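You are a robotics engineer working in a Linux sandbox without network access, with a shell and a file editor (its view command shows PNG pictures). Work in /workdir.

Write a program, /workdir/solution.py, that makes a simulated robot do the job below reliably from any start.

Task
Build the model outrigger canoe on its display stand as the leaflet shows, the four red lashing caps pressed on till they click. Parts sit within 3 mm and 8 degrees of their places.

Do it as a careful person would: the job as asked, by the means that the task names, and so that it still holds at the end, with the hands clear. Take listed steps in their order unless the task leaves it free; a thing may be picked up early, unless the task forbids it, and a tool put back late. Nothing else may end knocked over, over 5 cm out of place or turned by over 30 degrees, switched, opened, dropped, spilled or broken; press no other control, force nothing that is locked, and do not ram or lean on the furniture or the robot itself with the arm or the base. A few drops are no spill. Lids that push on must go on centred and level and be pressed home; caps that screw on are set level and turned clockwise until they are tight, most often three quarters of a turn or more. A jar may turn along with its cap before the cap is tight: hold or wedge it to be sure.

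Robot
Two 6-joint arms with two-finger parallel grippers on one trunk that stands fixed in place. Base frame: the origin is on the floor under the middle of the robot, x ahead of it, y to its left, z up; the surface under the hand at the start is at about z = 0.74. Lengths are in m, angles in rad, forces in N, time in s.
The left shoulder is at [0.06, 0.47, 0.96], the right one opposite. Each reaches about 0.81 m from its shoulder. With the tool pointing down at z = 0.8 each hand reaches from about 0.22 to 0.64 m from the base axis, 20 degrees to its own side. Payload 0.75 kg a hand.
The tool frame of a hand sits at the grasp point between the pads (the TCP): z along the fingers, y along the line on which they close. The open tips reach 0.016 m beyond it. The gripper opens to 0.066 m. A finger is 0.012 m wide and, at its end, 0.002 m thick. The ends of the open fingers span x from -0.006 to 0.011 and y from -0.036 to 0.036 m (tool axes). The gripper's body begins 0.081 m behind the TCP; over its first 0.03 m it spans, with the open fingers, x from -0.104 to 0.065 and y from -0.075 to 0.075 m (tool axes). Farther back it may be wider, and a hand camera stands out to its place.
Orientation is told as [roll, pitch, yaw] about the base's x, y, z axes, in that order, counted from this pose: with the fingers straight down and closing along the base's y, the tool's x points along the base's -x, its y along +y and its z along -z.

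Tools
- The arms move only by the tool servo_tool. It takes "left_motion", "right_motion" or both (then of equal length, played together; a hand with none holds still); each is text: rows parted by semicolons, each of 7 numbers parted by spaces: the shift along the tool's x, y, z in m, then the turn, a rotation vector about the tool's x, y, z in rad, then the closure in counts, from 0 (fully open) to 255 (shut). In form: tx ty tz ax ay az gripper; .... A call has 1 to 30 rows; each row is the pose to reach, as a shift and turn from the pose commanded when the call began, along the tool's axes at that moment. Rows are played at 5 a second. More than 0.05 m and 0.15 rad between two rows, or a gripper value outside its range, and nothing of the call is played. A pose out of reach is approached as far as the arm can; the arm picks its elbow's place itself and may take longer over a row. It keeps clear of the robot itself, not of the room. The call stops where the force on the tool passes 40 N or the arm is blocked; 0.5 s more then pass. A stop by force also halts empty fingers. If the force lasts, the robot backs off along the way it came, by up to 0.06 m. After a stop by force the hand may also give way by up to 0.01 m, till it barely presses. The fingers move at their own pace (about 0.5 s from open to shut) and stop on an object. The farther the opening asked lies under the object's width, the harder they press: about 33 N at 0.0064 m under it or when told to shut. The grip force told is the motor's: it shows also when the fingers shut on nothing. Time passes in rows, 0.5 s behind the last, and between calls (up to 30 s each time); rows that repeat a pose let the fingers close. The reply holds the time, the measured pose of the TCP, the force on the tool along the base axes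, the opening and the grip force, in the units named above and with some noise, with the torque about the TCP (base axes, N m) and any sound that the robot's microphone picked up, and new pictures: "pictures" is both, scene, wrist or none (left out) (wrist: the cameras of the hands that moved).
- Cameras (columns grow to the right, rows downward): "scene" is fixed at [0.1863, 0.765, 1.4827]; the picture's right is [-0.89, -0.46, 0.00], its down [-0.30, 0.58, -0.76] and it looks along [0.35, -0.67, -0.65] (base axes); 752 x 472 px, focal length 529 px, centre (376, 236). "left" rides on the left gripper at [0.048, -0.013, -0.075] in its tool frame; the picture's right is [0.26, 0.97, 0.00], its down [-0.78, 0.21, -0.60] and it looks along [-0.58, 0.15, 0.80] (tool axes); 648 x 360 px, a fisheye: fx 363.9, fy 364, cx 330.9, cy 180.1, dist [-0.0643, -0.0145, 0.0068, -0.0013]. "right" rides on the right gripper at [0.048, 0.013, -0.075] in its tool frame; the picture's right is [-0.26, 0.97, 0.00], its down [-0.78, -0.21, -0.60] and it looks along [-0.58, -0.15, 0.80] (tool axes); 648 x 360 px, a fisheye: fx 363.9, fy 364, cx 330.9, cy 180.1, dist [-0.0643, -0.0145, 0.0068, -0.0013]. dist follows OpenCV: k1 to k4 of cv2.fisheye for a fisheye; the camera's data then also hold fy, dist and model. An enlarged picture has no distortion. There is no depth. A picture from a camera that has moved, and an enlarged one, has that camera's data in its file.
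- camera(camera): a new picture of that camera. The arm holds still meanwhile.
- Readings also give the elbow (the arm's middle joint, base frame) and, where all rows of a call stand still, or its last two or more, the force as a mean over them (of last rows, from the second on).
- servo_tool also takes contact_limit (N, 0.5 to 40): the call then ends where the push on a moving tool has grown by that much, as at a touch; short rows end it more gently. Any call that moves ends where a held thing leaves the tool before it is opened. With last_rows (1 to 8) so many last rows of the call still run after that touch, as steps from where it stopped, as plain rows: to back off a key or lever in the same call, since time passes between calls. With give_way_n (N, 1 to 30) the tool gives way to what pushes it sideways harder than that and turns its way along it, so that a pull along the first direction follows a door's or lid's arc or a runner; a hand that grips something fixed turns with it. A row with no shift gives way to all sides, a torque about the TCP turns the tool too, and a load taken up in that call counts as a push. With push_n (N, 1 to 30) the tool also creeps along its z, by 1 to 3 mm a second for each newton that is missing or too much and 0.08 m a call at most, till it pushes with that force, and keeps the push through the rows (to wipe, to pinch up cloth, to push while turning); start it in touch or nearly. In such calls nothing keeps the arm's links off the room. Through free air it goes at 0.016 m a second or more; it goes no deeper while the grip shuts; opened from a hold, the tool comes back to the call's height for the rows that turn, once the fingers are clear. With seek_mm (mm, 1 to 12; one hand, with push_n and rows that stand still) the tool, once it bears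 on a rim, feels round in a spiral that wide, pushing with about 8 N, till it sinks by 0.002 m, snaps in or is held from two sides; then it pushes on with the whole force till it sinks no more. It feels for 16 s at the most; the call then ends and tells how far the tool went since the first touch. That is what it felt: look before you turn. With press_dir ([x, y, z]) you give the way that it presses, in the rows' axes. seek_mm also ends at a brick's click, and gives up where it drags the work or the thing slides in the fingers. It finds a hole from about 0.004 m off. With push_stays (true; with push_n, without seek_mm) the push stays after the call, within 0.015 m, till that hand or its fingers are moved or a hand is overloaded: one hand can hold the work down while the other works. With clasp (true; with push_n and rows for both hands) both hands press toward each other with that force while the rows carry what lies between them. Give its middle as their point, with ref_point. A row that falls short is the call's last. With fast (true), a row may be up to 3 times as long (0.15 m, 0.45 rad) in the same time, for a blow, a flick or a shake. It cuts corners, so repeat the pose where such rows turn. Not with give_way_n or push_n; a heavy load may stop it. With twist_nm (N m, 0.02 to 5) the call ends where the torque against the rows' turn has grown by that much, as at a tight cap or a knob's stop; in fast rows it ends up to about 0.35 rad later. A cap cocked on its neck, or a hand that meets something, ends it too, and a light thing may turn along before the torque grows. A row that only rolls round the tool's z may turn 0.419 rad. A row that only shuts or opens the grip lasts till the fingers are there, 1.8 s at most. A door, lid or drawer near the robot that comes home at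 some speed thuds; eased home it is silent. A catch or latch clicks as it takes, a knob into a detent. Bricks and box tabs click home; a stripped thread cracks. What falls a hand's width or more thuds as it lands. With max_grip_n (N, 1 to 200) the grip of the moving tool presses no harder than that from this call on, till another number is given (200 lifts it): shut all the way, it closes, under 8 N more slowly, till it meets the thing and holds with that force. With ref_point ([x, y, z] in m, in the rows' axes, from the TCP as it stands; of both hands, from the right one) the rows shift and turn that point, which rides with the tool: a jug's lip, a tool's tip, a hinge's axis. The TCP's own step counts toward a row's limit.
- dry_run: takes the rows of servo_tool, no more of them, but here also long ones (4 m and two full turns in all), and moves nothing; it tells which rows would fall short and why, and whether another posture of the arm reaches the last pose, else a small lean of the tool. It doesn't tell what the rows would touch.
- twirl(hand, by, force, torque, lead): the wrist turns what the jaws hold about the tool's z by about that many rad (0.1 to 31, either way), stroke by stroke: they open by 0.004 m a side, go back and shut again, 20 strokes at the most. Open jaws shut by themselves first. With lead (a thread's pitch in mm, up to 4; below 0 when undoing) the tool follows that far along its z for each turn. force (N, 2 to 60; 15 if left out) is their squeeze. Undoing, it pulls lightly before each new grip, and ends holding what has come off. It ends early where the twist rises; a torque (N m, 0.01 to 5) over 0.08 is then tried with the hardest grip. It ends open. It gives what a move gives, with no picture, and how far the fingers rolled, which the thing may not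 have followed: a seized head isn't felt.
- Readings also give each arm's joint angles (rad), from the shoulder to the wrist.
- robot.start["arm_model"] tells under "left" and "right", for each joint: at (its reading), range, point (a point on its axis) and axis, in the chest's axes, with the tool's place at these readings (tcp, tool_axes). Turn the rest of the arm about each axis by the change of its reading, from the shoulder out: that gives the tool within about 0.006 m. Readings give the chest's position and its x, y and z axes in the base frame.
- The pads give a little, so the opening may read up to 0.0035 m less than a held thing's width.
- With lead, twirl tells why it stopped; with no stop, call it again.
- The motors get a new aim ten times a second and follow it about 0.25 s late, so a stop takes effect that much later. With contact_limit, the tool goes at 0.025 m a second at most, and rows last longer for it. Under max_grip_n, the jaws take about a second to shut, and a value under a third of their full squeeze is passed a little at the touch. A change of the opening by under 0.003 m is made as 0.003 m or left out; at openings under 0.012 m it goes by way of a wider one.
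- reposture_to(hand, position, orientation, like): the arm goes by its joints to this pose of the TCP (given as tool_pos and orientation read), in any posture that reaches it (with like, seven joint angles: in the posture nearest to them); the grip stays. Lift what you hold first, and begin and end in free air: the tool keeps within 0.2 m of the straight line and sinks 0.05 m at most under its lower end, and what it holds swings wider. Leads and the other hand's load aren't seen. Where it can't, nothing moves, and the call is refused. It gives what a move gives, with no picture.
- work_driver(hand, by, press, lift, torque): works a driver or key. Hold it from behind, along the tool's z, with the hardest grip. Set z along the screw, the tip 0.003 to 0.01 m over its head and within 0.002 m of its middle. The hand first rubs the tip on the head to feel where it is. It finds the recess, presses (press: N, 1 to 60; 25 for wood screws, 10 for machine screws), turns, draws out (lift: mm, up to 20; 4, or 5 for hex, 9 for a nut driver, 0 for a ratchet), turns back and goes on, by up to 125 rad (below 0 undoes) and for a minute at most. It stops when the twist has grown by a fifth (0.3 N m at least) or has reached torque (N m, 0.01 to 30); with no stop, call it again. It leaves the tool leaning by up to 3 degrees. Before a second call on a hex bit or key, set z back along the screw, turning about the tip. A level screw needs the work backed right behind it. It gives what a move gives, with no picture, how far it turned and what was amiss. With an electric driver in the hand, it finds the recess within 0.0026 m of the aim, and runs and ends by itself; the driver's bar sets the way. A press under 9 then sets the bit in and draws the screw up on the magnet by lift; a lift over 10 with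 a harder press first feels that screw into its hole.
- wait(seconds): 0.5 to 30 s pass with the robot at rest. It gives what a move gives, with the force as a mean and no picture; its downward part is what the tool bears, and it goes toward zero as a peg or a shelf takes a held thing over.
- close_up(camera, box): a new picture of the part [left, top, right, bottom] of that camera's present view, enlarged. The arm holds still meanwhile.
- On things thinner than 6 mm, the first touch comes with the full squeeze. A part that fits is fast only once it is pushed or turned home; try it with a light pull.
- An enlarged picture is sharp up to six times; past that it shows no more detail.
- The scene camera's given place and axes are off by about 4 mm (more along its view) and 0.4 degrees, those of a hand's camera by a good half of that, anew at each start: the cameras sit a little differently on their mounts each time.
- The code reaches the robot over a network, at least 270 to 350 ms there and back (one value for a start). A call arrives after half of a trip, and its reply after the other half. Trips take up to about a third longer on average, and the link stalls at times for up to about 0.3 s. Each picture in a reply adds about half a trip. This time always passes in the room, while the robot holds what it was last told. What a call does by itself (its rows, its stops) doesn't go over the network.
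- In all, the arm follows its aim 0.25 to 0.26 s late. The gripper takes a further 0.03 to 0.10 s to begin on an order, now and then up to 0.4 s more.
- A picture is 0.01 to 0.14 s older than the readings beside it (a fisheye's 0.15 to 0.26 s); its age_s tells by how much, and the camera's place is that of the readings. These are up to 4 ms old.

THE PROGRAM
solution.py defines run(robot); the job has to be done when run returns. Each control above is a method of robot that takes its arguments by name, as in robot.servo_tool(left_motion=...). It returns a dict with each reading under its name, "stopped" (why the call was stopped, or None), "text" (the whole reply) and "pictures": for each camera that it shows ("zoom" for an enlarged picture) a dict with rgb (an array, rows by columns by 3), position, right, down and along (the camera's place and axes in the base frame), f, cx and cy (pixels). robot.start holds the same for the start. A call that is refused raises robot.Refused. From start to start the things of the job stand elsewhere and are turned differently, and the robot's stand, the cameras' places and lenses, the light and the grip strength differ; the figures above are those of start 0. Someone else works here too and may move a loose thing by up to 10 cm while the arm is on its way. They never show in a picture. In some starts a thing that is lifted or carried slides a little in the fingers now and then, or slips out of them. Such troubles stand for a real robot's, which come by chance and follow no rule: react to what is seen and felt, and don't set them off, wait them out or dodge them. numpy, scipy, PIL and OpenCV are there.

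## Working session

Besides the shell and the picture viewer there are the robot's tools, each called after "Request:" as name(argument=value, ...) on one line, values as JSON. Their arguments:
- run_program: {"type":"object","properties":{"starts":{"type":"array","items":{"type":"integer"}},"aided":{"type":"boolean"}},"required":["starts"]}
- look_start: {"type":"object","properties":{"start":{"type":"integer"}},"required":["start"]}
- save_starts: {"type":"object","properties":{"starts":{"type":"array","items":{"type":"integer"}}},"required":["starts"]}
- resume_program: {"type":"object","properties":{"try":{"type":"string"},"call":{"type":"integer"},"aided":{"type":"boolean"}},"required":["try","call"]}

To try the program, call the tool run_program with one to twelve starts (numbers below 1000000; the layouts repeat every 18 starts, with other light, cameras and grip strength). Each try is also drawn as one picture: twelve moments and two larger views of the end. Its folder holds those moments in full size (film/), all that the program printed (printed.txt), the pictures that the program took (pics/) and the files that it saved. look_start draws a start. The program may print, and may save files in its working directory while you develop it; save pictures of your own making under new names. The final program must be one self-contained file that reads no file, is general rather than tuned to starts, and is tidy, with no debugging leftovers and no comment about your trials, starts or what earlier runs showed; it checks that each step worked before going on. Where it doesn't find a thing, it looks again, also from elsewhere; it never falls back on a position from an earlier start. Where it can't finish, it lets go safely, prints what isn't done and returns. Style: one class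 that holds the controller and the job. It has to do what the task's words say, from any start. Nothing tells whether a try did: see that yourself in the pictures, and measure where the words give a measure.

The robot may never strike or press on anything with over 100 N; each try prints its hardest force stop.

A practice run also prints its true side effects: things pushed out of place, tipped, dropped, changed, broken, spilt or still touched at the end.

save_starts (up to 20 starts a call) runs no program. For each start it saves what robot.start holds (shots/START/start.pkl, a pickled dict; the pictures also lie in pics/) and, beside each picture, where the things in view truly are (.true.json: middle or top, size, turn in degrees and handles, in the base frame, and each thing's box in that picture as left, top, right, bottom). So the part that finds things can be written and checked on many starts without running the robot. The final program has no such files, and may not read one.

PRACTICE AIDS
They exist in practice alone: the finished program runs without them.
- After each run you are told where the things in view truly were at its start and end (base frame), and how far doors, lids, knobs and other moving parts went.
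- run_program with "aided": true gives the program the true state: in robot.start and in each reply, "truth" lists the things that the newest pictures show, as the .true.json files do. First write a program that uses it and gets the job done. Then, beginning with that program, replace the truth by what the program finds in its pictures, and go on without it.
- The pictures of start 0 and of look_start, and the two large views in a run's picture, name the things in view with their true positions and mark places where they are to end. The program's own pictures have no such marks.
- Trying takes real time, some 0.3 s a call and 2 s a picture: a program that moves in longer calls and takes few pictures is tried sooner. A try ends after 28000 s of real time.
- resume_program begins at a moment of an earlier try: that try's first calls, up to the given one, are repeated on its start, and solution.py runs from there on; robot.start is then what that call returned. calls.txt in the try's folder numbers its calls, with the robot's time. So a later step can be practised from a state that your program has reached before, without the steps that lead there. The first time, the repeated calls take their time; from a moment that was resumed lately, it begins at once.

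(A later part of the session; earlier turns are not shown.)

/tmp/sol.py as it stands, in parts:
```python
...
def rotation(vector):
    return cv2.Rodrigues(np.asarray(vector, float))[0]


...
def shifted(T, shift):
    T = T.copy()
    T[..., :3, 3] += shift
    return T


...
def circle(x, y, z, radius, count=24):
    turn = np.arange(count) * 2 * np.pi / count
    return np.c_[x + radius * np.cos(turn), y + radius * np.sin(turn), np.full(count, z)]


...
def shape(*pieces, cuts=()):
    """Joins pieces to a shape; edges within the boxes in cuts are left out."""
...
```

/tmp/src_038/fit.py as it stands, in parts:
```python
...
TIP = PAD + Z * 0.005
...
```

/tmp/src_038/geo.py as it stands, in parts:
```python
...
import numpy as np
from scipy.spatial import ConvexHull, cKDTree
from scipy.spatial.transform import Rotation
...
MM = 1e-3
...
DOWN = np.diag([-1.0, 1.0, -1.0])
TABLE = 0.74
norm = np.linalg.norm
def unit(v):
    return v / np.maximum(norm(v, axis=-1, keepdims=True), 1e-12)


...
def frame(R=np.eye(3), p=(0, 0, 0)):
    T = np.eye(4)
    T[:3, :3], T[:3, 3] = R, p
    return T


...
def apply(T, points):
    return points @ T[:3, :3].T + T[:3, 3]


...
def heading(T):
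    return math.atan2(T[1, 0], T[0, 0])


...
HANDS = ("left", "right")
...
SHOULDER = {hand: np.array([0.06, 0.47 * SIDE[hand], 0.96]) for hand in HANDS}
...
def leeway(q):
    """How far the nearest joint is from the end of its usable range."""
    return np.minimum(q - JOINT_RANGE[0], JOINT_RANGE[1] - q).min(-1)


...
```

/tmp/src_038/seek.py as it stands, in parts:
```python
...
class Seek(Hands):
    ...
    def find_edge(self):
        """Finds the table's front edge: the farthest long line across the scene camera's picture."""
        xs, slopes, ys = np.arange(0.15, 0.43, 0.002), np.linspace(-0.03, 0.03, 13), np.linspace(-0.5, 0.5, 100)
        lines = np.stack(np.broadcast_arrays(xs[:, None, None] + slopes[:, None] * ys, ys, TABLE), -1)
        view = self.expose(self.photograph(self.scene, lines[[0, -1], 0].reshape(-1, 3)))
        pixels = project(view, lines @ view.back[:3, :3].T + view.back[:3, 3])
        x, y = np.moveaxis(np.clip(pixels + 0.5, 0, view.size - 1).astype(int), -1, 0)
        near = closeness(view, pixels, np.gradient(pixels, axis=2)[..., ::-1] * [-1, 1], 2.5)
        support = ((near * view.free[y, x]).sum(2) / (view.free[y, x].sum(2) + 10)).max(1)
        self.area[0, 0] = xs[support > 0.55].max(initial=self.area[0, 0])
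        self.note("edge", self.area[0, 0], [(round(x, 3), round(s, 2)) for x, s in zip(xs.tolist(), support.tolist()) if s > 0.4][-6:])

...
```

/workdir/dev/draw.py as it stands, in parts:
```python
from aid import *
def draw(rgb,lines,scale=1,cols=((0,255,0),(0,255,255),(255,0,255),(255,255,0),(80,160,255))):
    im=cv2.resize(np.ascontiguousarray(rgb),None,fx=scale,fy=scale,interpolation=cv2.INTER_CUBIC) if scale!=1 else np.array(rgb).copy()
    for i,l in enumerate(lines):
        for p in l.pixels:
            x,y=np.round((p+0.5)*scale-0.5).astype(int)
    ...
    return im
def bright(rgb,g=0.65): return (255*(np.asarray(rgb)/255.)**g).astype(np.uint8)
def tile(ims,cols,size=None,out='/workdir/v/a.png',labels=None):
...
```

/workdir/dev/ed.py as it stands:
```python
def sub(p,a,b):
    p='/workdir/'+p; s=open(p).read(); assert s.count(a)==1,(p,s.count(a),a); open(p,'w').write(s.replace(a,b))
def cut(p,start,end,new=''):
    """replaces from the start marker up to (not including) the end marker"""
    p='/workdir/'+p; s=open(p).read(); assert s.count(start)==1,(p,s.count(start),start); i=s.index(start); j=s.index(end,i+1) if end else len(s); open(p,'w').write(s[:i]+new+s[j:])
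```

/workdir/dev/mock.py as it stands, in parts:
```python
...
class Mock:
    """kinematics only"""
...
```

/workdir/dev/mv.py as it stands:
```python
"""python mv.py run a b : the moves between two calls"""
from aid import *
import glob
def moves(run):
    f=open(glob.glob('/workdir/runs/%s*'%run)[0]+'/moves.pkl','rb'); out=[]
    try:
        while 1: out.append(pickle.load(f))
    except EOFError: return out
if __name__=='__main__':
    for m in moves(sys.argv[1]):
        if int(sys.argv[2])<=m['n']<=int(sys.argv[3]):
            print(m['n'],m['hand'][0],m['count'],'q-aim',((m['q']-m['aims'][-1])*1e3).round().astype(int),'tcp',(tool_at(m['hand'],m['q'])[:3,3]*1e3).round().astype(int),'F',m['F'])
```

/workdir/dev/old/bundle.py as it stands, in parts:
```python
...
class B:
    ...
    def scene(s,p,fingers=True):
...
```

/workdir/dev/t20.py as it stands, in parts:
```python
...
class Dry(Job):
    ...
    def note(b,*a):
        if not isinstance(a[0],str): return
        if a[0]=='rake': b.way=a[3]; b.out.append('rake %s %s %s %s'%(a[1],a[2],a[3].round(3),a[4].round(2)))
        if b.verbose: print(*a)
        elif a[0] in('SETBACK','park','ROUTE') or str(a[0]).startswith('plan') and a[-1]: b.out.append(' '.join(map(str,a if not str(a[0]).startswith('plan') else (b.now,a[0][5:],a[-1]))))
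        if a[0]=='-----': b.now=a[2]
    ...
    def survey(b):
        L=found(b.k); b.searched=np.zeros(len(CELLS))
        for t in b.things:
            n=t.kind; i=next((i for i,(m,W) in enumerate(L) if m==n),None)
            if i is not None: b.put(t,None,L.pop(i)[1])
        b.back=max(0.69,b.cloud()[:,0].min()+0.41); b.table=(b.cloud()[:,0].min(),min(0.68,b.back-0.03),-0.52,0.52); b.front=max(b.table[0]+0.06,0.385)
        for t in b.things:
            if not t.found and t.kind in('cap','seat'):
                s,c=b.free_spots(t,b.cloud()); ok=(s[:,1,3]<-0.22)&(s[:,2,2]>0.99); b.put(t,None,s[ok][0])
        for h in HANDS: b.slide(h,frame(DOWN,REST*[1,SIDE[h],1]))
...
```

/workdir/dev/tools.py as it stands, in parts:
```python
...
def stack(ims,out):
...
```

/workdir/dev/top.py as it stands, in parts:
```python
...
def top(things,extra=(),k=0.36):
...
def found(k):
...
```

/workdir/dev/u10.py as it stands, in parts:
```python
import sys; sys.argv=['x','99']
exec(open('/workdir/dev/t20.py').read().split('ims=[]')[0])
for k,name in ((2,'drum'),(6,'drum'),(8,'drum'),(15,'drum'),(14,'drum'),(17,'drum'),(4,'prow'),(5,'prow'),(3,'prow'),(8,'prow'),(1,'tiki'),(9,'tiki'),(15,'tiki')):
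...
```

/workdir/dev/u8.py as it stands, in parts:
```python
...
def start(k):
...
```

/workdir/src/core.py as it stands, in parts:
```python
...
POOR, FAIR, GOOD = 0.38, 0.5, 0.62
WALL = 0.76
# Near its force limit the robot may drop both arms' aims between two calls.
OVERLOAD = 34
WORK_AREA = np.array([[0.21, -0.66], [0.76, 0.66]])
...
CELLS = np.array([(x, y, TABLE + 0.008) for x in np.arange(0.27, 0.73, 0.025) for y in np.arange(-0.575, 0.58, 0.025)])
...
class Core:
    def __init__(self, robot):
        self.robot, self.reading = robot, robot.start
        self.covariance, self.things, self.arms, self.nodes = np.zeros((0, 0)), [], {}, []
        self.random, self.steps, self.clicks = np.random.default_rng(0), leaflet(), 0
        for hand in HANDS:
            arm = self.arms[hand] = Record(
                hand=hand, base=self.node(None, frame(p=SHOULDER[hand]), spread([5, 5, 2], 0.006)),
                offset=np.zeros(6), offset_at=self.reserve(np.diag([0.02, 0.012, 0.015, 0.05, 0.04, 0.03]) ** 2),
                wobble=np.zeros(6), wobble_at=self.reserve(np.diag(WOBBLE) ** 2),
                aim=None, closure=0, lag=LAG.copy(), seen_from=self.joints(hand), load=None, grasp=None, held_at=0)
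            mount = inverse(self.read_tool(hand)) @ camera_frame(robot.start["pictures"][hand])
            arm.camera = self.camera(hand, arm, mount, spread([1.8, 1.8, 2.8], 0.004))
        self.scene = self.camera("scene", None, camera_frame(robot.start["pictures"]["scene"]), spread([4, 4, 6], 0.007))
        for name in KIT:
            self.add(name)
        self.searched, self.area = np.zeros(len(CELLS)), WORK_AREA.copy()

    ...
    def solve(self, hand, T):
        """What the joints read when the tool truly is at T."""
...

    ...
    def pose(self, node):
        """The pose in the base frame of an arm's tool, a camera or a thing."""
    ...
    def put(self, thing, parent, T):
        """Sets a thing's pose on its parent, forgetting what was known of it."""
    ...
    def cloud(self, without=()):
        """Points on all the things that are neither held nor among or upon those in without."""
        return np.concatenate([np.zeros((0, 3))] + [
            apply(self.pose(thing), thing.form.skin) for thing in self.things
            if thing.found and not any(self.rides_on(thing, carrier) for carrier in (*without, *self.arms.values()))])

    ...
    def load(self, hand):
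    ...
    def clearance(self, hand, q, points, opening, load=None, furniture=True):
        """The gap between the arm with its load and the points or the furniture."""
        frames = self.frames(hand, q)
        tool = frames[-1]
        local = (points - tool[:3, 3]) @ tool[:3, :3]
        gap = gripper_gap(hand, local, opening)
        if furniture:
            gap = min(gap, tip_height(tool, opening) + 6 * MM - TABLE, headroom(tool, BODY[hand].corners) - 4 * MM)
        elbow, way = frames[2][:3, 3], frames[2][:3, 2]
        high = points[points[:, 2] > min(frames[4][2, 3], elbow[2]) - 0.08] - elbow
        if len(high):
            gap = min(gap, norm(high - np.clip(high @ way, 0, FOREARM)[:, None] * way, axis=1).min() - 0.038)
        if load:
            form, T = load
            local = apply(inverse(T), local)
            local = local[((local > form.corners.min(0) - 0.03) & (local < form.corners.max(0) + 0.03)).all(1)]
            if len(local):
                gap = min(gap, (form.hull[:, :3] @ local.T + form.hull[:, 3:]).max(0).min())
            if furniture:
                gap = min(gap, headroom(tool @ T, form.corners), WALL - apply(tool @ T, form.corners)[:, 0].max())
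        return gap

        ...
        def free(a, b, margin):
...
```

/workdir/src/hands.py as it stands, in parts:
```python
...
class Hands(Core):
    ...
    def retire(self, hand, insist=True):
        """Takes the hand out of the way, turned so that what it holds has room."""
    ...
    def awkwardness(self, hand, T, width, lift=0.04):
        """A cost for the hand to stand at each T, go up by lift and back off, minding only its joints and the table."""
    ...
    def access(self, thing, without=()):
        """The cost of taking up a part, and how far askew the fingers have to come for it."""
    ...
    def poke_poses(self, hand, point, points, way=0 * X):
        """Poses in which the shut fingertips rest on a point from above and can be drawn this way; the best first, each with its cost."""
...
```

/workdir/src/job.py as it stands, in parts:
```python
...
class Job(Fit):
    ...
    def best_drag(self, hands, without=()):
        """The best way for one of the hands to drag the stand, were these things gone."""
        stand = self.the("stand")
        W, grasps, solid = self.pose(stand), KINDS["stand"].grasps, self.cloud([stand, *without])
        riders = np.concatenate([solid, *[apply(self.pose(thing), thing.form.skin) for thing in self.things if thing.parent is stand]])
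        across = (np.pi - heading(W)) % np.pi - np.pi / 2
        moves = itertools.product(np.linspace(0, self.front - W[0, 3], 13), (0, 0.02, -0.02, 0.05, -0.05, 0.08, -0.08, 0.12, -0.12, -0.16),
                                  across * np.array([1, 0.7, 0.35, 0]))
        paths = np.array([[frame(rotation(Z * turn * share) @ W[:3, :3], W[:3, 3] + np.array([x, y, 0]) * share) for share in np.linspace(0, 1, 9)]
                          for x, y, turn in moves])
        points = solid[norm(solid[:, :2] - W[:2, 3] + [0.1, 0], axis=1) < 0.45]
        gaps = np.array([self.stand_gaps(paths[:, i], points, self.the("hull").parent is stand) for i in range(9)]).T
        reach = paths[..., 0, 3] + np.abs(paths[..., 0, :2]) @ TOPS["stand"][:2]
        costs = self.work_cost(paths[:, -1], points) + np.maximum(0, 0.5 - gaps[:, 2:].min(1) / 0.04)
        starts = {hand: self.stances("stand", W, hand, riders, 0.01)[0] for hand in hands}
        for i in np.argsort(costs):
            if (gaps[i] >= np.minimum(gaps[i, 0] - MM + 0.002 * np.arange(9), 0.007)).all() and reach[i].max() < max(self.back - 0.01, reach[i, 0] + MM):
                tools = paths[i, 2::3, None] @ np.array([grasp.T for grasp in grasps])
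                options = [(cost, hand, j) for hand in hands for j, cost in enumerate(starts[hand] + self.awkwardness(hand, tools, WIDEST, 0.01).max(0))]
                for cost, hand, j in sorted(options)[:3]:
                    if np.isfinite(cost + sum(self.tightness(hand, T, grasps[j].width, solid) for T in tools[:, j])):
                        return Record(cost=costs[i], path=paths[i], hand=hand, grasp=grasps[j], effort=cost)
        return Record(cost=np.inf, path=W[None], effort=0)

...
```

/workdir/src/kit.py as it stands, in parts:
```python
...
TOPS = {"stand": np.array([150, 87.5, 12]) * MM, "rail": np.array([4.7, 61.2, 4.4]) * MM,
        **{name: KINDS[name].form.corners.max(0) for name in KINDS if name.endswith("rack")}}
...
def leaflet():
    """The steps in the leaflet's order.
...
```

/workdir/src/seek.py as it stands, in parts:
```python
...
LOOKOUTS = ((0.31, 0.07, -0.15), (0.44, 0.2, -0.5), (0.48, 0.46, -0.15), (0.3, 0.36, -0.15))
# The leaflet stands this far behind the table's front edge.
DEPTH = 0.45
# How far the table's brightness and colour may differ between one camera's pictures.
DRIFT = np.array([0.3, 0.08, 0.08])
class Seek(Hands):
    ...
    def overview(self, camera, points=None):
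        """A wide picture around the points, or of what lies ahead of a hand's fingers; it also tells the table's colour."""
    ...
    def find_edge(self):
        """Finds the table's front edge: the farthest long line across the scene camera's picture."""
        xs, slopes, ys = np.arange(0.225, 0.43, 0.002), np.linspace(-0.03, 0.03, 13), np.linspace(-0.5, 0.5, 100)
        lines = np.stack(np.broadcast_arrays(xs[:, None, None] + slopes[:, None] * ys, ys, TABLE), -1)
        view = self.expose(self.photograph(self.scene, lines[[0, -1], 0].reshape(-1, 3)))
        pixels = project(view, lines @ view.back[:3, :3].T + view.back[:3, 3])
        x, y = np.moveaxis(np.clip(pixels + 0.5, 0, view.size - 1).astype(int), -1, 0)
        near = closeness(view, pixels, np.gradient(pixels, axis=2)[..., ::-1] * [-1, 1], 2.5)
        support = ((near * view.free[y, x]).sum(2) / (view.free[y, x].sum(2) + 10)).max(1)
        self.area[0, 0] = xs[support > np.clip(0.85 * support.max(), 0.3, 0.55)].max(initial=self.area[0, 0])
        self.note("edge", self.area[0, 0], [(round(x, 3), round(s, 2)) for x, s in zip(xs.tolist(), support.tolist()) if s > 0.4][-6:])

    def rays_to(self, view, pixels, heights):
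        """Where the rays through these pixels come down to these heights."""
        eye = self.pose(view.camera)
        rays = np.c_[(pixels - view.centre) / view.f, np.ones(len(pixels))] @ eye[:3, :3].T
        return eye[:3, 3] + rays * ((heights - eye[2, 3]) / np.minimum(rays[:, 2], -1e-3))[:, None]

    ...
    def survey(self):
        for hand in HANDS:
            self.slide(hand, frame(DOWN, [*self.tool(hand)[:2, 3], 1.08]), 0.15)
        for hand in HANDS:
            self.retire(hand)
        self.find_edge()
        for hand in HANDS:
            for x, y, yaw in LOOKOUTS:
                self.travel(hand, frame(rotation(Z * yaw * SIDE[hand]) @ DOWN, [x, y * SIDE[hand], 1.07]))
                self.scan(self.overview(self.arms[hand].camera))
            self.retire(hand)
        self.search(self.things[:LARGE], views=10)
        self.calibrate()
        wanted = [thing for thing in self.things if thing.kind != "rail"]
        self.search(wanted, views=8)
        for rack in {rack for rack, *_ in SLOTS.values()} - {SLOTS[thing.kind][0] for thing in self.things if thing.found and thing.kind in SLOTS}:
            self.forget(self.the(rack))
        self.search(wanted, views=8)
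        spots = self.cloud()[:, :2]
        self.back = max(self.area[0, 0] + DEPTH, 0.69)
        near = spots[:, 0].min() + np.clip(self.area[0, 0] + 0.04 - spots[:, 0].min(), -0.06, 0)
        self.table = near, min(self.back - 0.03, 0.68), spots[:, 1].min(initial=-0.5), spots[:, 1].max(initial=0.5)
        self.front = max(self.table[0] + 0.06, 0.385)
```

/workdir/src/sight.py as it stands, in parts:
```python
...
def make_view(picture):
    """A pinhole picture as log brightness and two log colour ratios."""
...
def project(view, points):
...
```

```bash
cd /workdir; export OMP_NUM_THREADS=1 OPENBLAS_NUM_THREADS=1; export PYTHONPATH=$PYTHONPATH:/workdir/dev; python - <<'E'
from ed import *
sub('src/seek.py','np.arange(0.225, 0.43, 0.002)','np.arange(0.15, 0.43, 0.002)')
sub('src/seek.py','''xs[support > np.clip(0.85 * support.max(), 0.3, 0.55)].max(initial=self.area[0, 0])''','''xs[support > 0.55].max(initial=self.area[0, 0])''')
sub('src/seek.py','''        near = spots[:, 0].min() + np.clip(self.area[0, 0] + 0.04 - spots[:, 0].min(), -0.06, 0)
        self.table = near, min(''','''        self.table = spots[:, 0].min(), min(''')
E
ps aux | grep t20 | head -3; cat /tmp/ta.txt | tail -n +5; cd dev; timeout 200 python t20.py 5 v 2>&1 | grep -v "insp\|sighted\|trimmed\|down\|grip" | head -50
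```

```text
agent    11718  0.0  0.0   4320  2652 ?        S    12:47   0:00 grep t20
```

```bash
cd /workdir/dev; export OMP_NUM_THREADS=1 OPENBLAS_NUM_THREADS=1; pkill -f t20.py; timeout -s INT 90 python -u t20.py 5 v > /tmp/t5.txt 2>&1; grep -v "insp\|sighted\|trimmed\|down\|grip" /tmp/t5.txt | head -60
```

```text
----- 1 float
drag 13.88 -> 13.04
drag 13.04 -> 12.46
drag 12.16 -> 12.46
plan 43.33 left [0. 0. 9.] [ 0.588  0.    -0.809] None
drag 11.63 -> inf
plan 2.56 left [0. 0. 9.] [ 0.588  0.    -0.809] None
ROUTE [ 0.271 -0.573  2.059  0.     1.655  1.842] [ 0.736  1.048  0.816 -0.507  0.819 -2.23 ] [0.03, np.float64(-0.003626291225740874)] 6 7
5 88s sim 78 [619. 132.] -5 undone 20 
```

```bash
cd /workdir/dev; export OMP_NUM_THREADS=1 OPENBLAS_NUM_THREADS=1; cat top.py | head -40; python - <<'E'
from draw import *
tile([cv2.imread('/workdir/shots/5/pics/'+f)[...,::-1] for f in sorted(os.listdir('/workdir/shots/5/pics')) if f.endswith('scene.png')]+[cv2.imread('/workdir/shots/%d/pics/'%k+f)[...,::-1] for k in (15,) for f in sorted(os.listdir('/workdir/shots/%d/pics'%k)) if f.endswith('scene.png')],2,900,'/workdir/v/a.png',['5','15'])
E
grep "drag\|SETB\|park\|-----" ../runs/039_start41/log.txt | head -30 | cut -c1-150
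```

```text
"""top view of believed things"""
from draw import *
COL={'stand':(60,150,220),'hull':(170,60,50),'float':(220,200,140),'cap':(255,0,0),'platform':(200,190,60),'boom':(220,130,40)}
def top(things,extra=(),k=0.36):
    im=np.full((int(640*k),int(1320*k),3),70,np.uint8); px=lambda P:np.c_[(660-P[:,1]*1e3)*k,(800-P[:,0]*1e3)*k].astype(np.int32)
    for x in range(200,800,100): cv2.line(im,(0,int((800-x)*k)),(9999,int((800-x)*k)),(90,90,90))
    cv2.line(im,(int(660*k),0),(int(660*k),999),(90,90,90))
    for name,W in things:
        for l in KINDS[name].form.lumps: cv2.fillConvexPoly(im,cv2.convexHull(px(apply(W,l))),COL.get(name,(150,150,150) if name in TOPS else (255,255,255)))
    for W in extra: cv2.polylines(im,[px(apply(W,np.array([[0,0,0],*oblong(-150,150,-87,87,0),[-150,-87,0]])*MM))],False,(0,255,0),1)
    return im
def found(k):
    import glob
    fs=[f for f in sorted(glob.glob('/workdir/runs/*_start*/layout.pkl')) if int(f.split('start')[1].split('/')[0])%18==k]; L=layout(k,lambda n:KINDS[n].form)
    if not fs: return L
    F=[(n,W) for n,W,f in pickle.load(open(fs[-1],'rb')) if f]
    return F+[(n,W) for n,W in L if n in('prow','drum') and not any(m==n for m,_ in F)]
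if __name__=='__main__': tile([top(found(k)) for k in range(18)],3)
[82 147s] ----- 1 float
[82 147s] drag 13.88 -> 9.77
[95 175s] drag 10.97 -> 9.11
[108 206s] SETBACK the stand is not where it was dragged
[142 260s] ----- 2 hull
[142 260s] park cap
[158 298s] park boom
[165 315s] SETBACK no place to put the boom down
[172 328s] park boom
[179 341s] SETBACK no place to put the boom down
[186 351s] park boom
[208 392s] SETBACK no place to put the boom down
[215 402s] park boom
[222 418s] SETBACK no place to put the boom down
[229 432s] park boom
[236 445s] SETBACK no place to put the boom down
[243 458s] park boom
[251 471s] SETBACK no place to put the boom down
[259 487s] park boom
[267 500s] SETBACK no place to put the boom down
[275 515s] park boom
[283 528s] SETBACK no place to put the boom down
[283 528s] park seat
[298 560s] park boom
[305 575s] SETBACK no place to put the boom downTraceback (most recent call last):
  File "<stdin>", line 2, in <module>
NameError: name 'os' is not defined. Did you forget to import 'os'?
```

```bash
cd /workdir/dev; export OMP_NUM_THREADS=1 OPENBLAS_NUM_THREADS=1; python - <<'E'
from top import *
import glob
ims=[cv2.imread(glob.glob('/workdir/shots/%d/pics/*scene.png'%k)[0])[...,::-1] for k in (5,15)]+[top(found(k),k=0.68) for k in (5,15)]
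tile(ims,2,900,'/workdir/v/a.png',['5','15','',''])
im=cv2.imread('/workdir/v/a.png'); print(im.shape); cv2.imwrite('/workdir/v/a.png',np.vstack([im[:570],im[900:1340]]))
E
```

```text
(1128, 1800, 3)
```

View /workdir/v/a.png

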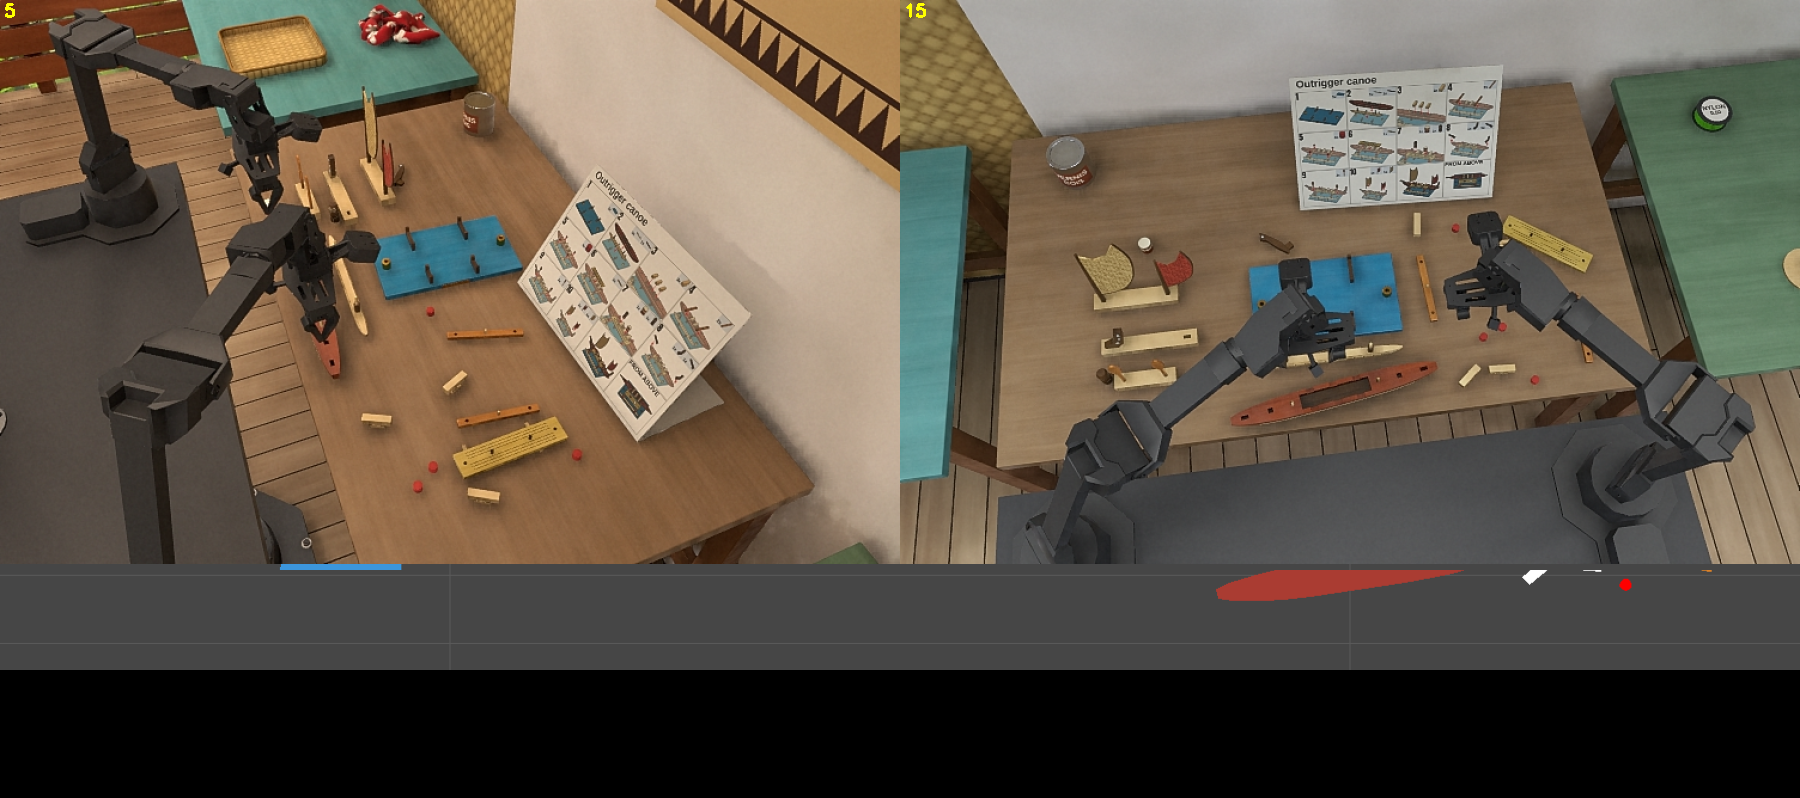

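```bash
cd /workdir; export OMP_NUM_THREADS=1 OPENBLAS_NUM_THREADS=1; export PYTHONPATH=$PYTHONPATH:/workdir/dev; python - <<'E'
from ed import *
sub('src/seek.py','''    def rays_to(self''','''    def find_leaflet(self):
        """Finds what stands at the back of the table without being part of the kit, and takes it for a board that leans back."""
        spots = np.stack(np.broadcast_arrays(np.arange(0.65, 0.87, 0.008)[:, None], np.arange(-0.5, 0.5, 0.008), TABLE), -1)
        view = self.overview(self.scene, spots[[0, 0, -1, -1], [0, -1, 0, -1]])
        x, y = np.moveaxis(np.clip(project(view, spots @ view.back[:3, :3].T + view.back[:3, 3]) + 0.5, 0, view.size - 1).astype(int), -1, 0)
        strange = view.free[y, x] & (norm((view.image[y, x] - view.table)[..., 1:], axis=-1) > 0.13)
        strange = ndimage.binary_opening(ndimage.binary_closing(np.pad(strange, 3, "edge"), np.ones((2, 2))), np.ones((5, 5)))[3:-3, 3:-3]
        foot = spots[strange.argmax(0), np.arange(strange.shape[1])][strange.any(0)]
        self.leaflet = np.concatenate([foot + [0.4 * height, 0, height] for height in np.arange(0.005, 0.26, 0.025)])

    def rays_to(self''')
sub('src/seek.py','''        spots = self.cloud()[:, :2]
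        self.back = max(self.area[0, 0] + DEPTH, 0.69)
        self.table = spots[:, 0].min(), min(self.back - 0.03, 0.68), spots''','''        spots = self.cloud()[:, :2]
        for hand in HANDS:
            self.retire(hand)
        self.find_leaflet()
        self.table = spots[:, 0].min(), 0.68, spots''')
sub('src/seek.py','''# The leaflet stands this far behind the table's front edge.
DEPTH = 0.45
''','')
sub('src/core.py','WALL = 0.76\n','')
sub('src/core.py',''', WALL - apply(tool @ T, form.corners)[:, 0].max())''',''')''')
sub('src/core.py','''        """Points on all the things that are neither held nor among or upon those in without."""
        return np.concatenate([np.zeros((0, 3))] + [''','''        """Points on the leaflet and on all the things that are neither held nor among or upon those in without."""
        return np.concatenate([self.leaflet] + [''')
sub('src/core.py','''        self.searched, self.area = np.zeros(len(CELLS)), WORK_AREA.copy()''','''        self.searched, self.area, self.leaflet = np.zeros(len(CELLS)), WORK_AREA.copy(), np.zeros((0, 3))''')
sub('src/job.py','''        reach = paths[..., 0, 3] + np.abs(paths[..., 0, :2]) @ TOPS["stand"][:2]
''','')
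sub('src/job.py',''' and reach[i].max() < max(self.back - 0.01, reach[i, 0] + MM):''',''':''')
sub('src/job.py','''                                  across * np.array([1, 0.7, 0.35, 0]))''','''                                  [turn * share for turn in turns if abs(turn) < 1.9 for share in (1, 0.7, 0.35)] + [0])''')
sub('src/job.py','''        across = (np.pi - heading(W)) % np.pi - np.pi / 2
''','''        turns = (np.pi / 2 - heading(W)) % np.pi - np.array([0, np.pi])
''')
E
head -12 src/geo.py; cat src/head.txt
cat > dev/u14.py <<'E'
import os; os.chdir('/tmp')
from mock import *
from job import *
from top import *
class J(Job):
    def photograph(b,cam,*a):
        v=make_view(b.robot.start['pictures']['scene']); v.camera=cam; v.table=cam.table; b.v=v; return v
ims=[];feet={}
for k in range(18):
    b=J(Mock(k)); L=found(k)
    for t in b.things:
        i=next((i for i,(m,W) in enumerate(L) if m==t.kind),None)
        if i is not None: b.put(t,None,L.pop(i)[1])
    b.find_leaflet(); v=b.v; im=v.rgb.copy(); feet[k]=b.leaflet
    for p in project(v,apply(v.back,b.leaflet)): cv2.circle(im,tuple(p.astype(int).tolist()),1,(255,0,255),-1)
    ims.append(im); f=b.leaflet[:len(b.leaflet)//11]; print(k,len(f),len(f) and (f.min(0)[:2].round(2),f.max(0)[:2].round(2)))
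pickle.dump(feet,open('/workdir/dev/feet.pkl','wb'))
tile(ims,5,400,'/workdir/v/a.png',[str(k) for k in range(18)])
E
grep -q ndimage src/geo.py || sed -i 's/^from scipy.spatial import/from scipy import ndimage\nfrom scipy.spatial import/' src/geo.py; cd dev; python u14.py
```

```text
import contextlib
import itertools
import math
from types import SimpleNamespace as Record

import cv2
import numpy as np
from scipy.spatial import ConvexHull, cKDTree
from scipy.spatial.transform import Rotation

# ------------------------------------------------------------------ geometry

"""Builds the model outrigger canoe on its display stand.

The parts are found by laying the outlines of their known shapes on the cameras' pictures. One Kalman filter holds their
poses together with the errors of the arms and cameras. The stand is drawn within easy reach; then each part is taken
up, brought over its place while both hands' cameras watch, lowered into its joints and checked. The caps are pressed
till they are heard to click.
"""
0 63 (array([ 0.76, -0.5 ]), array([ 0.83, -0.  ]))
1 73 (array([ 0.72, -0.44]), array([0.86, 0.43]))
2 63 (array([ 0.78, -0.39]), array([0.86, 0.11]))
3 63 (array([ 0.76, -0.4 ]), array([0.86, 0.1 ]))
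4 75 (array([ 0.73, -0.42]), array([0.86, 0.17]))
5 62 (array([ 0.79, -0.36]), array([0.86, 0.12]))
6 62 (array([ 0.72, -0.5 ]), array([ 0.81, -0.01]))
7 79 (array([ 0.69, -0.43]), array([0.86, 0.49]))
8 63 (array([ 0.75, -0.49]), array([0.85, 0.  ]))
9 63 (array([ 0.78, -0.38]), array([0.85, 0.12]))
10 84 (array([ 0.68, -0.37]), array([0.86, 0.29]))
11 61 (array([ 0.71, -0.4 ]), array([0.85, 0.08]))
12 58 (array([ 0.69, -0.43]), array([0.86, 0.03]))
13 66 (array([ 0.7 , -0.48]), array([0.85, 0.04]))
14 64 (array([ 0.72, -0.5 ]), array([0.78, 0.  ]))
15 59 (array([ 0.7 , -0.44]), array([0.85, 0.03]))
16 64 (array([ 0.72, -0.5 ]), array([0.86, 0.  ]))
17 64 (array([ 0.76, -0.32]), array([0.86, 0.18]))
```

View /workdir/v/a.png

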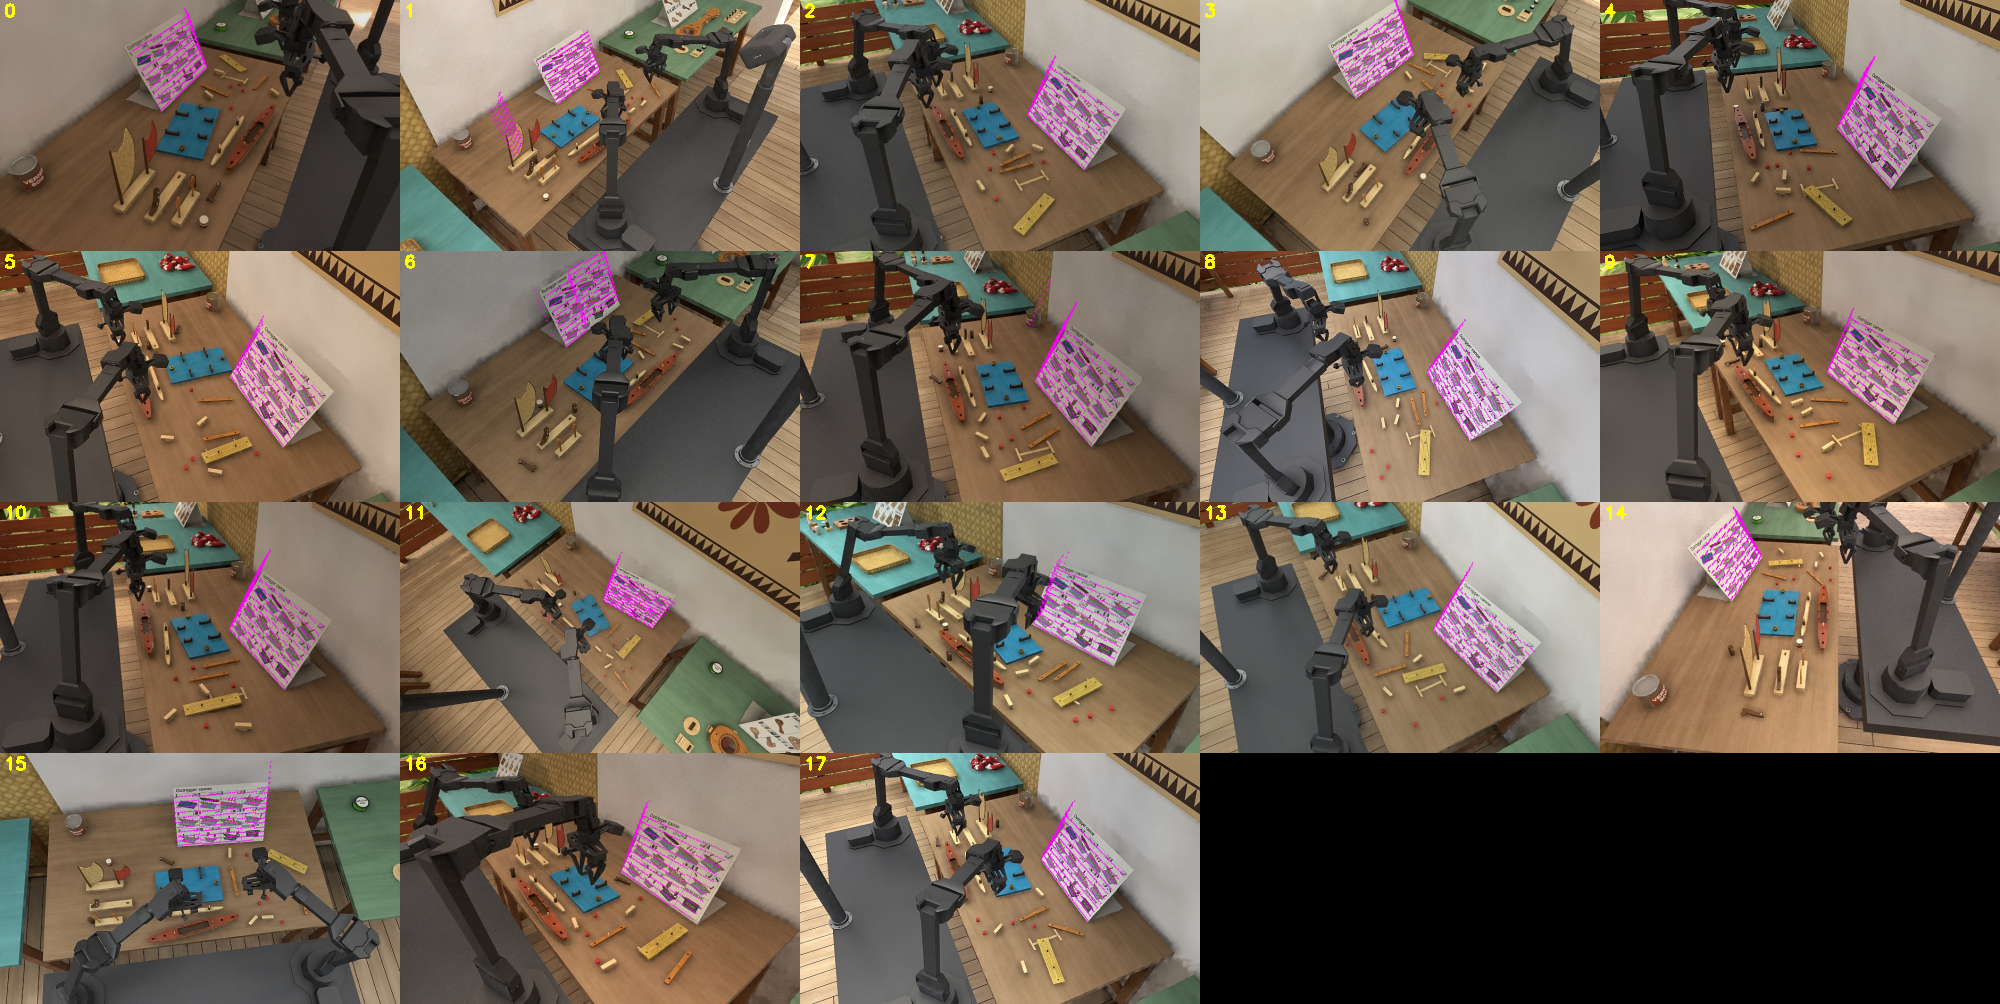

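```bash
cd /workdir; export OMP_NUM_THREADS=1 OPENBLAS_NUM_THREADS=1; export PYTHONPATH=$PYTHONPATH:/workdir/dev; python - <<'E'
from ed import *
sub('dev/t20.py','''b.back=max(0.69,b.cloud()[:,0].min()+0.41); b.table=(b.cloud()[:,0].min(),min(0.68,b.back-0.03),-0.52,0.52);''','''b.leaflet=pickle.load(open('/workdir/dev/feet.pkl','rb'))[b.k]; b.leaflet=b.leaflet[b.leaflet[:,1]<0.2]; b.table=(b.cloud()[:,0].min(),0.68,-0.52,0.52);''')
sub('dev/t20.py','''        if b.verbose: print(*a)''','''        if b.verbose: print(*a,flush=True)''')
E
cd dev; (STOP=seat timeout -s INT 200 python -u t20.py 5 v > /tmp/t5.txt 2>&1 &); python - <<'E'
import os; os.chdir('/tmp')
from mock import *
from job import *
from top import *
b=Job(Mock(15)); last,end=pickle.load(open('/tmp/dry15.pkl','rb'))
L=list(last)
for t in b.things:
    i=next((i for i,(m,W) in enumerate(L) if m==t.kind),None)
    if i is not None: b.put(t,None,L.pop(i)[1])
b.table=(0.26,0.68,-0.5,0.5)
thing=b.the('prow'); self=b
W, points, options = self.pose(thing), self.cloud([thing]), []
skin, weight = apply(W, thing.form.skin), apply(W, KINDS[thing.kind].weight_at)
ground=self.ground(weight); print(weight,ground,skin[:,2].max(),skin[:,2].min())
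solid = cKDTree(points[np.abs(points[:, 2] - ground - 0.016) < 0.014, :2])
for ahead, far in itertools.product([rotation(Z * np.pi * i / 6) @ X for i in range(12)], (0.035, 0.07)):
    way, inline = ahead * far, skin[np.abs((skin - weight) @ np.cross(Z, ahead)) < 0.006]
    spot = np.r_[(weight + ahead * (((inline - weight) @ ahead).min() - 0.008))[:2], ground + 0.0055]
    thing.T = shifted(W, way); access, thing.T = self.access(thing)[0], W
    if np.isfinite(access): print(way.round(3),round(access,2),spot.round(3),[len(list(itertools.islice(self.poke_poses(h,spot,points,way),3))) for h in HANDS],norm(spot-SHOULDER['left']))
E
sleep 100; grep -v "insp\|sighted\|trimmed\|down\|grip" /tmp/t5.txt | head -60
```

```text
[0.649 0.075 0.746] 0.74 0.7519425047605186 0.7401692011596526
[-0.017  0.03   0.   ] 4.5 [0.658 0.06  0.745] [0, 0] 0.7563934853941877
[-0.035  0.061  0.   ] 3.08 [0.658 0.06  0.745] [0, 0] 0.7563934853941877
[-0.03   0.017  0.   ] 4.39 [0.663 0.067 0.745] [0, 0] 0.7559489135829227
[-0.061  0.035  0.   ] 3.26 [0.663 0.067 0.745] [0, 0] 0.7559489135829227
[-0.035  0.     0.   ] 4.85 [0.668 0.075 0.745] [0, 0] 0.7565620276453127
[-0.07  0.    0.  ] 4.7 [0.668 0.075 0.745] [0, 0] 0.7565620276453127
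----- 1 float
drag 13.88 -> 13.80
plan 43.06 left [0. 0. 9.] [ 0.  0. -1.] None
drag 13.78 -> inf
plan 5.71 left [0. 0. 9.] [ 0.  0. -1.] relay
plan 3.29 left [24.  0.  9.] [-0.588  0.    -0.809] None
----- 2 hull
park cap
plan 4.52 left [0.  0.  9.5] [ 0.588  0.    -0.809] relay
plan 0.18 right [0.  0.  9.5] [ 0.407  0.    -0.914] None
park boom
plan 1.25 right [ 0. 52.  6.] [ 0.    -0.743 -0.669] None
park seat
plan 0.00 right [ 0.  0. 14.] [ 0.  0. -1.] None
plan 1.45 right [23.  0. 25.] [-0.588  0.    -0.809] None
drag 13.78 -> 0.02
drag 0.02 -> 0.01
plan 0.91 right [23.  0. 25.] [-0.588  0.    -0.809] None
----- 3 seat
plan 0.16 right [ 0.   0.  16.5] [ 0.208  0.    -0.978] None
5 30s sim 274 [394.  12.] -90 undone 18 askew boom 0.7
```

```bash
cd /workdir/dev; export OMP_NUM_THREADS=1 OPENBLAS_NUM_THREADS=1; grep -n "def leeway" -A8 ../src/geo.py; grep -n "STRETCHED =\|def legs" -A7 ../src/geo.py | head -40; grep "rake" ../runs/039_start33/log.txt | head -3; python - <<'E'
import os; os.chdir('/tmp')
from mock import *
from job import *
b=Job(Mock(15)); last,end=pickle.load(open('/tmp/dry15.pkl','rb'))
W=dict(last)['prow']; print(W.round(3)); sk=apply(W,KINDS['prow'].form.skin); d=norm((sk-SHOULDER['left'])[:,:2],axis=1); print(d.min(),d.max(),sk[d.argmin()],sk[d.argmax()])
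rad=unit((W[:3,3]-SHOULDER['left'])*[1,1,0])
for D in (0.69,0.70,0.71,0.72,0.73,0.74,0.75):
    out=[]
    for lean in np.radians(np.arange(20,75,5)):
        R=rotation(np.cross(rad,Z)*lean)@rotation(Z*math.atan2(rad[1],rad[0]))@DOWN
        p=SHOULDER['left']*[1,1,0]+rad*D+Z*0.7455; T=frame(R,p)@frame(p=-TIP)
        q=b.solve('left',T); out.append('%d:%.2f/%.1f'%(round(np.degrees(lean)),leeway(q),b.awkwardness('left',T[None],0)[0]))
    print(D,' '.join(out))
E
```

```text
144:def leeway(q):
145-    """How far the nearest joint is from the end of its usable range."""
146-    return np.minimum(q - JOINT_RANGE[0], JOINT_RANGE[1] - q).min(-1)
147-
148-
149-def legs(a, b):
150-    """The waypoints of a move from a to b in which a stretched arm's shoulder and elbow never turn against each other."""
151-    way, path = b - a, []
152-    if min(a[2], b[2]) > STRETCHED or way[1] * way[2] > -1e-6:
105:STRETCHED = 0.92
106-
107-
108-def links(hand, q):
109-    """The frames of the six joints, and last that of the tool."""
110-    s = -SIDE[hand]
111-    steps = ((Z * s, SHOULDER[hand]), (Y, 0 * Z), (Y, UPPER_ARM), (Z * s, Z * FOREARM), (Y, 0 * Z), (Z * s, 0 * Z))
112-    frames = [np.eye(4)]
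--
149:def legs(a, b):
150-    """The waypoints of a move from a to b in which a stretched arm's shoulder and elbow never turn against each other."""
151-    way, path = b - a, []
152-    if min(a[2], b[2]) > STRETCHED or way[1] * way[2] > -1e-6:
153-        return [b]
154-    ends = np.linspace(a, b, int(abs(way[1]) / 0.08) + 2)
155-    for p, q in zip(ends, ends[1:]):
156-        upper_corner = np.where((np.arange(6) == 1) == (way[1] < 0), q, p)
[686 1231s] rake prow left [-0.03   0.017  0.   ] [ 0.618 -0.297 -0.728]
[697 1266s] rake prow left [-0.03   0.017  0.   ] [ 0.554 -0.313 -0.771]
[710 1304s] rake prow left [-0.03   0.017  0.   ] [ 0.63  -0.242 -0.738]Traceback (most recent call last):
  File "<stdin>", line 2, in <module>
ModuleNotFoundError: No module named 'mock'
```

```bash
cd /workdir/dev; export OMP_NUM_THREADS=1 OPENBLAS_NUM_THREADS=1; export PYTHONPATH=$PYTHONPATH:/workdir/dev; sed -n 95,106p ../src/geo.py; sed -n 156,160p ../src/geo.py; python - <<'E'
import os; os.chdir('/tmp')
from mock import *
from job import *
b=Job(Mock(15)); last,end=pickle.load(open('/tmp/dry15.pkl','rb'))
W=dict(last)['prow']; print(W.round(3)); sk=apply(W,KINDS['prow'].form.skin); d=norm((sk-SHOULDER['left'])[:,:2],axis=1); print(d.min(),d.max(),sk[d.argmin()],sk[d.argmax()])
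rad=unit((W[:3,3]-SHOULDER['left'])*[1,1,0])
for D in (0.69,0.70,0.71,0.72,0.73,0.74,0.75):
    out=[]
    for lean in np.radians(np.arange(30,75,5)):
        R=rotation(np.cross(rad,Z)*lean)@rotation(Z*math.atan2(rad[1],rad[0]))@DOWN
        p=SHOULDER['left']*[1,1,0]+rad*D+Z*0.7455; T=frame(R,p)@frame(p=-TIP)
        q=b.solve('left',T); out.append('%d:%.2f/%.1f'%(round(np.degrees(lean)),leeway(q),b.awkwardness('left',T[None],0)[0]))
    print(D,' '.join(out))
E
```

```text
# ------------------------------------------------------------------ the arms

HANDS = ("left", "right")
OTHER = {"left": "right", "right": "left"}
SIDE = {"left": 1, "right": -1}
SHOULDER = {hand: np.array([0.06, 0.47 * SIDE[hand], 0.96]) for hand in HANDS}
UPPER_ARM, FOREARM, HAND = np.array([0.06, 0, 0.3]), 0.3, 0.2
JOINT_RANGE = np.array([[-2.0, -1.7, 0.47, -2.9, 0.22, -2.98], [2.0, 1.19, 3.0, 2.9, 2.16, 2.98]])
# With the elbow bent less than this, the joints' friction can read as a collision.
STRETCHED = 0.92

        upper_corner = np.where((np.arange(6) == 1) == (way[1] < 0), q, p)
        path += [upper_corner, q] if min(p[2], q[2]) < STRETCHED else [q]
    return path
[[-0.826  0.    -0.564  0.638]
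 [-0.564  0.003  0.826  0.056]
 [ 0.002  1.    -0.002  0.746]
 [ 0.     0.     0.     1.   ]]
0.7012966141103087 0.7276781824204301 [0.635 0.069 0.749] [0.652 0.048 0.743]
0.69 30:0.03/inf 35:0.10/1.3 40:0.14/0.7 45:-0.01/inf 50:-0.16/inf 55:-0.24/inf 60:-0.24/inf 65:-0.24/inf 70:-0.24/inf
0.7 30:-0.04/inf 35:0.05/1.9 40:0.10/1.2 45:0.03/inf 50:-0.13/inf 55:-0.24/inf 60:-0.24/inf 65:-0.24/inf 70:-0.24/inf
0.71 30:-0.20/inf 35:-0.02/inf 40:0.05/1.8 45:0.08/inf 50:-0.09/inf 55:-0.24/inf 60:-0.24/inf 65:-0.24/inf 70:-0.24/inf
0.72 30:-0.27/inf 35:-0.10/inf 40:-0.01/inf 45:0.04/1.7 50:-0.04/inf 55:-0.20/inf 60:-0.24/inf 65:-0.24/inf 70:-0.24/inf
0.73 30:-0.27/inf 35:-0.27/inf 40:-0.08/inf 45:-0.01/inf 50:0.01/inf 55:-0.15/inf 60:-0.24/inf 65:-0.24/inf 70:-0.24/inf
0.74 30:-0.27/inf 35:-0.27/inf 40:-0.23/inf 45:-0.08/inf 50:-0.03/inf 55:-0.10/inf 60:-0.24/inf 65:-0.24/inf 70:-0.24/inf
0.75 30:-0.27/inf 35:-0.27/inf 40:-0.27/inf 45:-0.18/inf 50:-0.09/inf 55:-0.05/inf 60:-0.21/inf 65:-0.24/inf 70:-0.24/inf
```

```bash
cd /workdir/dev; export OMP_NUM_THREADS=1 OPENBLAS_NUM_THREADS=1; python mv.py 039_start33 686 712; grep -A14 "686 1231s. rake" ../runs/039_start33/log.txt | cut -c1-120; python devkit.py 039_start33 "(686,712)" 5 380
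```

```text
687 l 16 q-aim [ 1  9 12 -9  3 11] tcp [635  74 779] F [-14.9, 13.2, 6.5]
689 l 6 q-aim [ 2  4  3 -4  6  5] tcp [636  71 770] F [-17.3, 13.9, 8.6]
690 l 6 q-aim [  0 -10  -4   3   5  -5] tcp [641  69 770] F [-5.6, 3.5, 11.9]
691 l 25 q-aim [-2 55 -4 -8 10  6] tcp [606  88 758] F [16.7, -15.8, -12.5]
692 l 10 q-aim [  1  57  -7  22   8 -21] tcp [607  89 804] F [12.8, -10.4, -9.9]
694 r 19 q-aim [ 6 28 10  6 -6 -3] tcp [ 240 -412 1069] F [0.4, 1.5, -8.6]
695 l 16 q-aim [ 2 25 -4 -2  0 -1] tcp [360 360 944] F [12.9, -6.4, -1.5]
698 l 26 q-aim [-2  4  6  1  3 -1] tcp [638  73 784] F [0.7, -0.8, 3.5]
700 l 6 q-aim [ -1   7   0  11   5 -14] tcp [638  72 770] F [-10.2, 7.4, 7.3]
701 l 6 q-aim [ 0 -5 -9 -5  3  0] tcp [643  69 769] F [9.7, -8.1, 9.8]
702 l 26 q-aim [-4 59 -8  5 10 -3] tcp [609  88 759] F [21.5, -16.7, -9.8]
703 l 9 q-aim [ -1  61 -10  -6   8   7] tcp [608  89 804] F [15.5, -12.0, -8.9]
705 l 12 q-aim [  3  10 -14   4  -1   5] tcp [477 373 956] F [1.7, -0.3, 3.1]
709 l 14 q-aim [  2  13 -25  24  23 -23] tcp [585 103 851] F [3.6, -4.7, 5.8]
711 l 12 q-aim [-3  1 14  4 -2 -5] tcp [638  72 783] F [-1.5, -0.3, 4.7]
[686 1231s] rake prow left [-0.03   0.017  0.   ] [ 0.618 -0.297 -0.728]
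[688 1240s]   sighted prow [0.742]
[692 1254s] SETBACK the prow has been drawn nearer
[692 1254s] examine [461. 347. 767.] ['prow']
[696 1266s]   try prow [0.775 0.629 0.766]
[697 1266s] confirm left prow [np.float64(0.69), np.float64(0.68)] [655.  76. 746.]
[697 1266s] rake prow left [-0.03   0.017  0.   ] [ 0.554 -0.313 -0.771]
[699 1276s]   sighted prow [0.754]
[703 1289s] SETBACK the prow has been drawn nearer
[703 1289s] examine [461. 347. 767.] ['prow']
[706 1295s] examine [642.  78. 748.] ['prow']
[707 1295s]   try prow [0.791 0.656 1.   ]
[708 1295s] confirm scene prow [np.float64(0.69), np.float64(0.69)] [656.  75. 745.]
[710 1304s] recheck prow True True
[710 1304s] rake prow left [-0.03   0.017  0.   ] [ 0.63  -0.242 -0.738]
```

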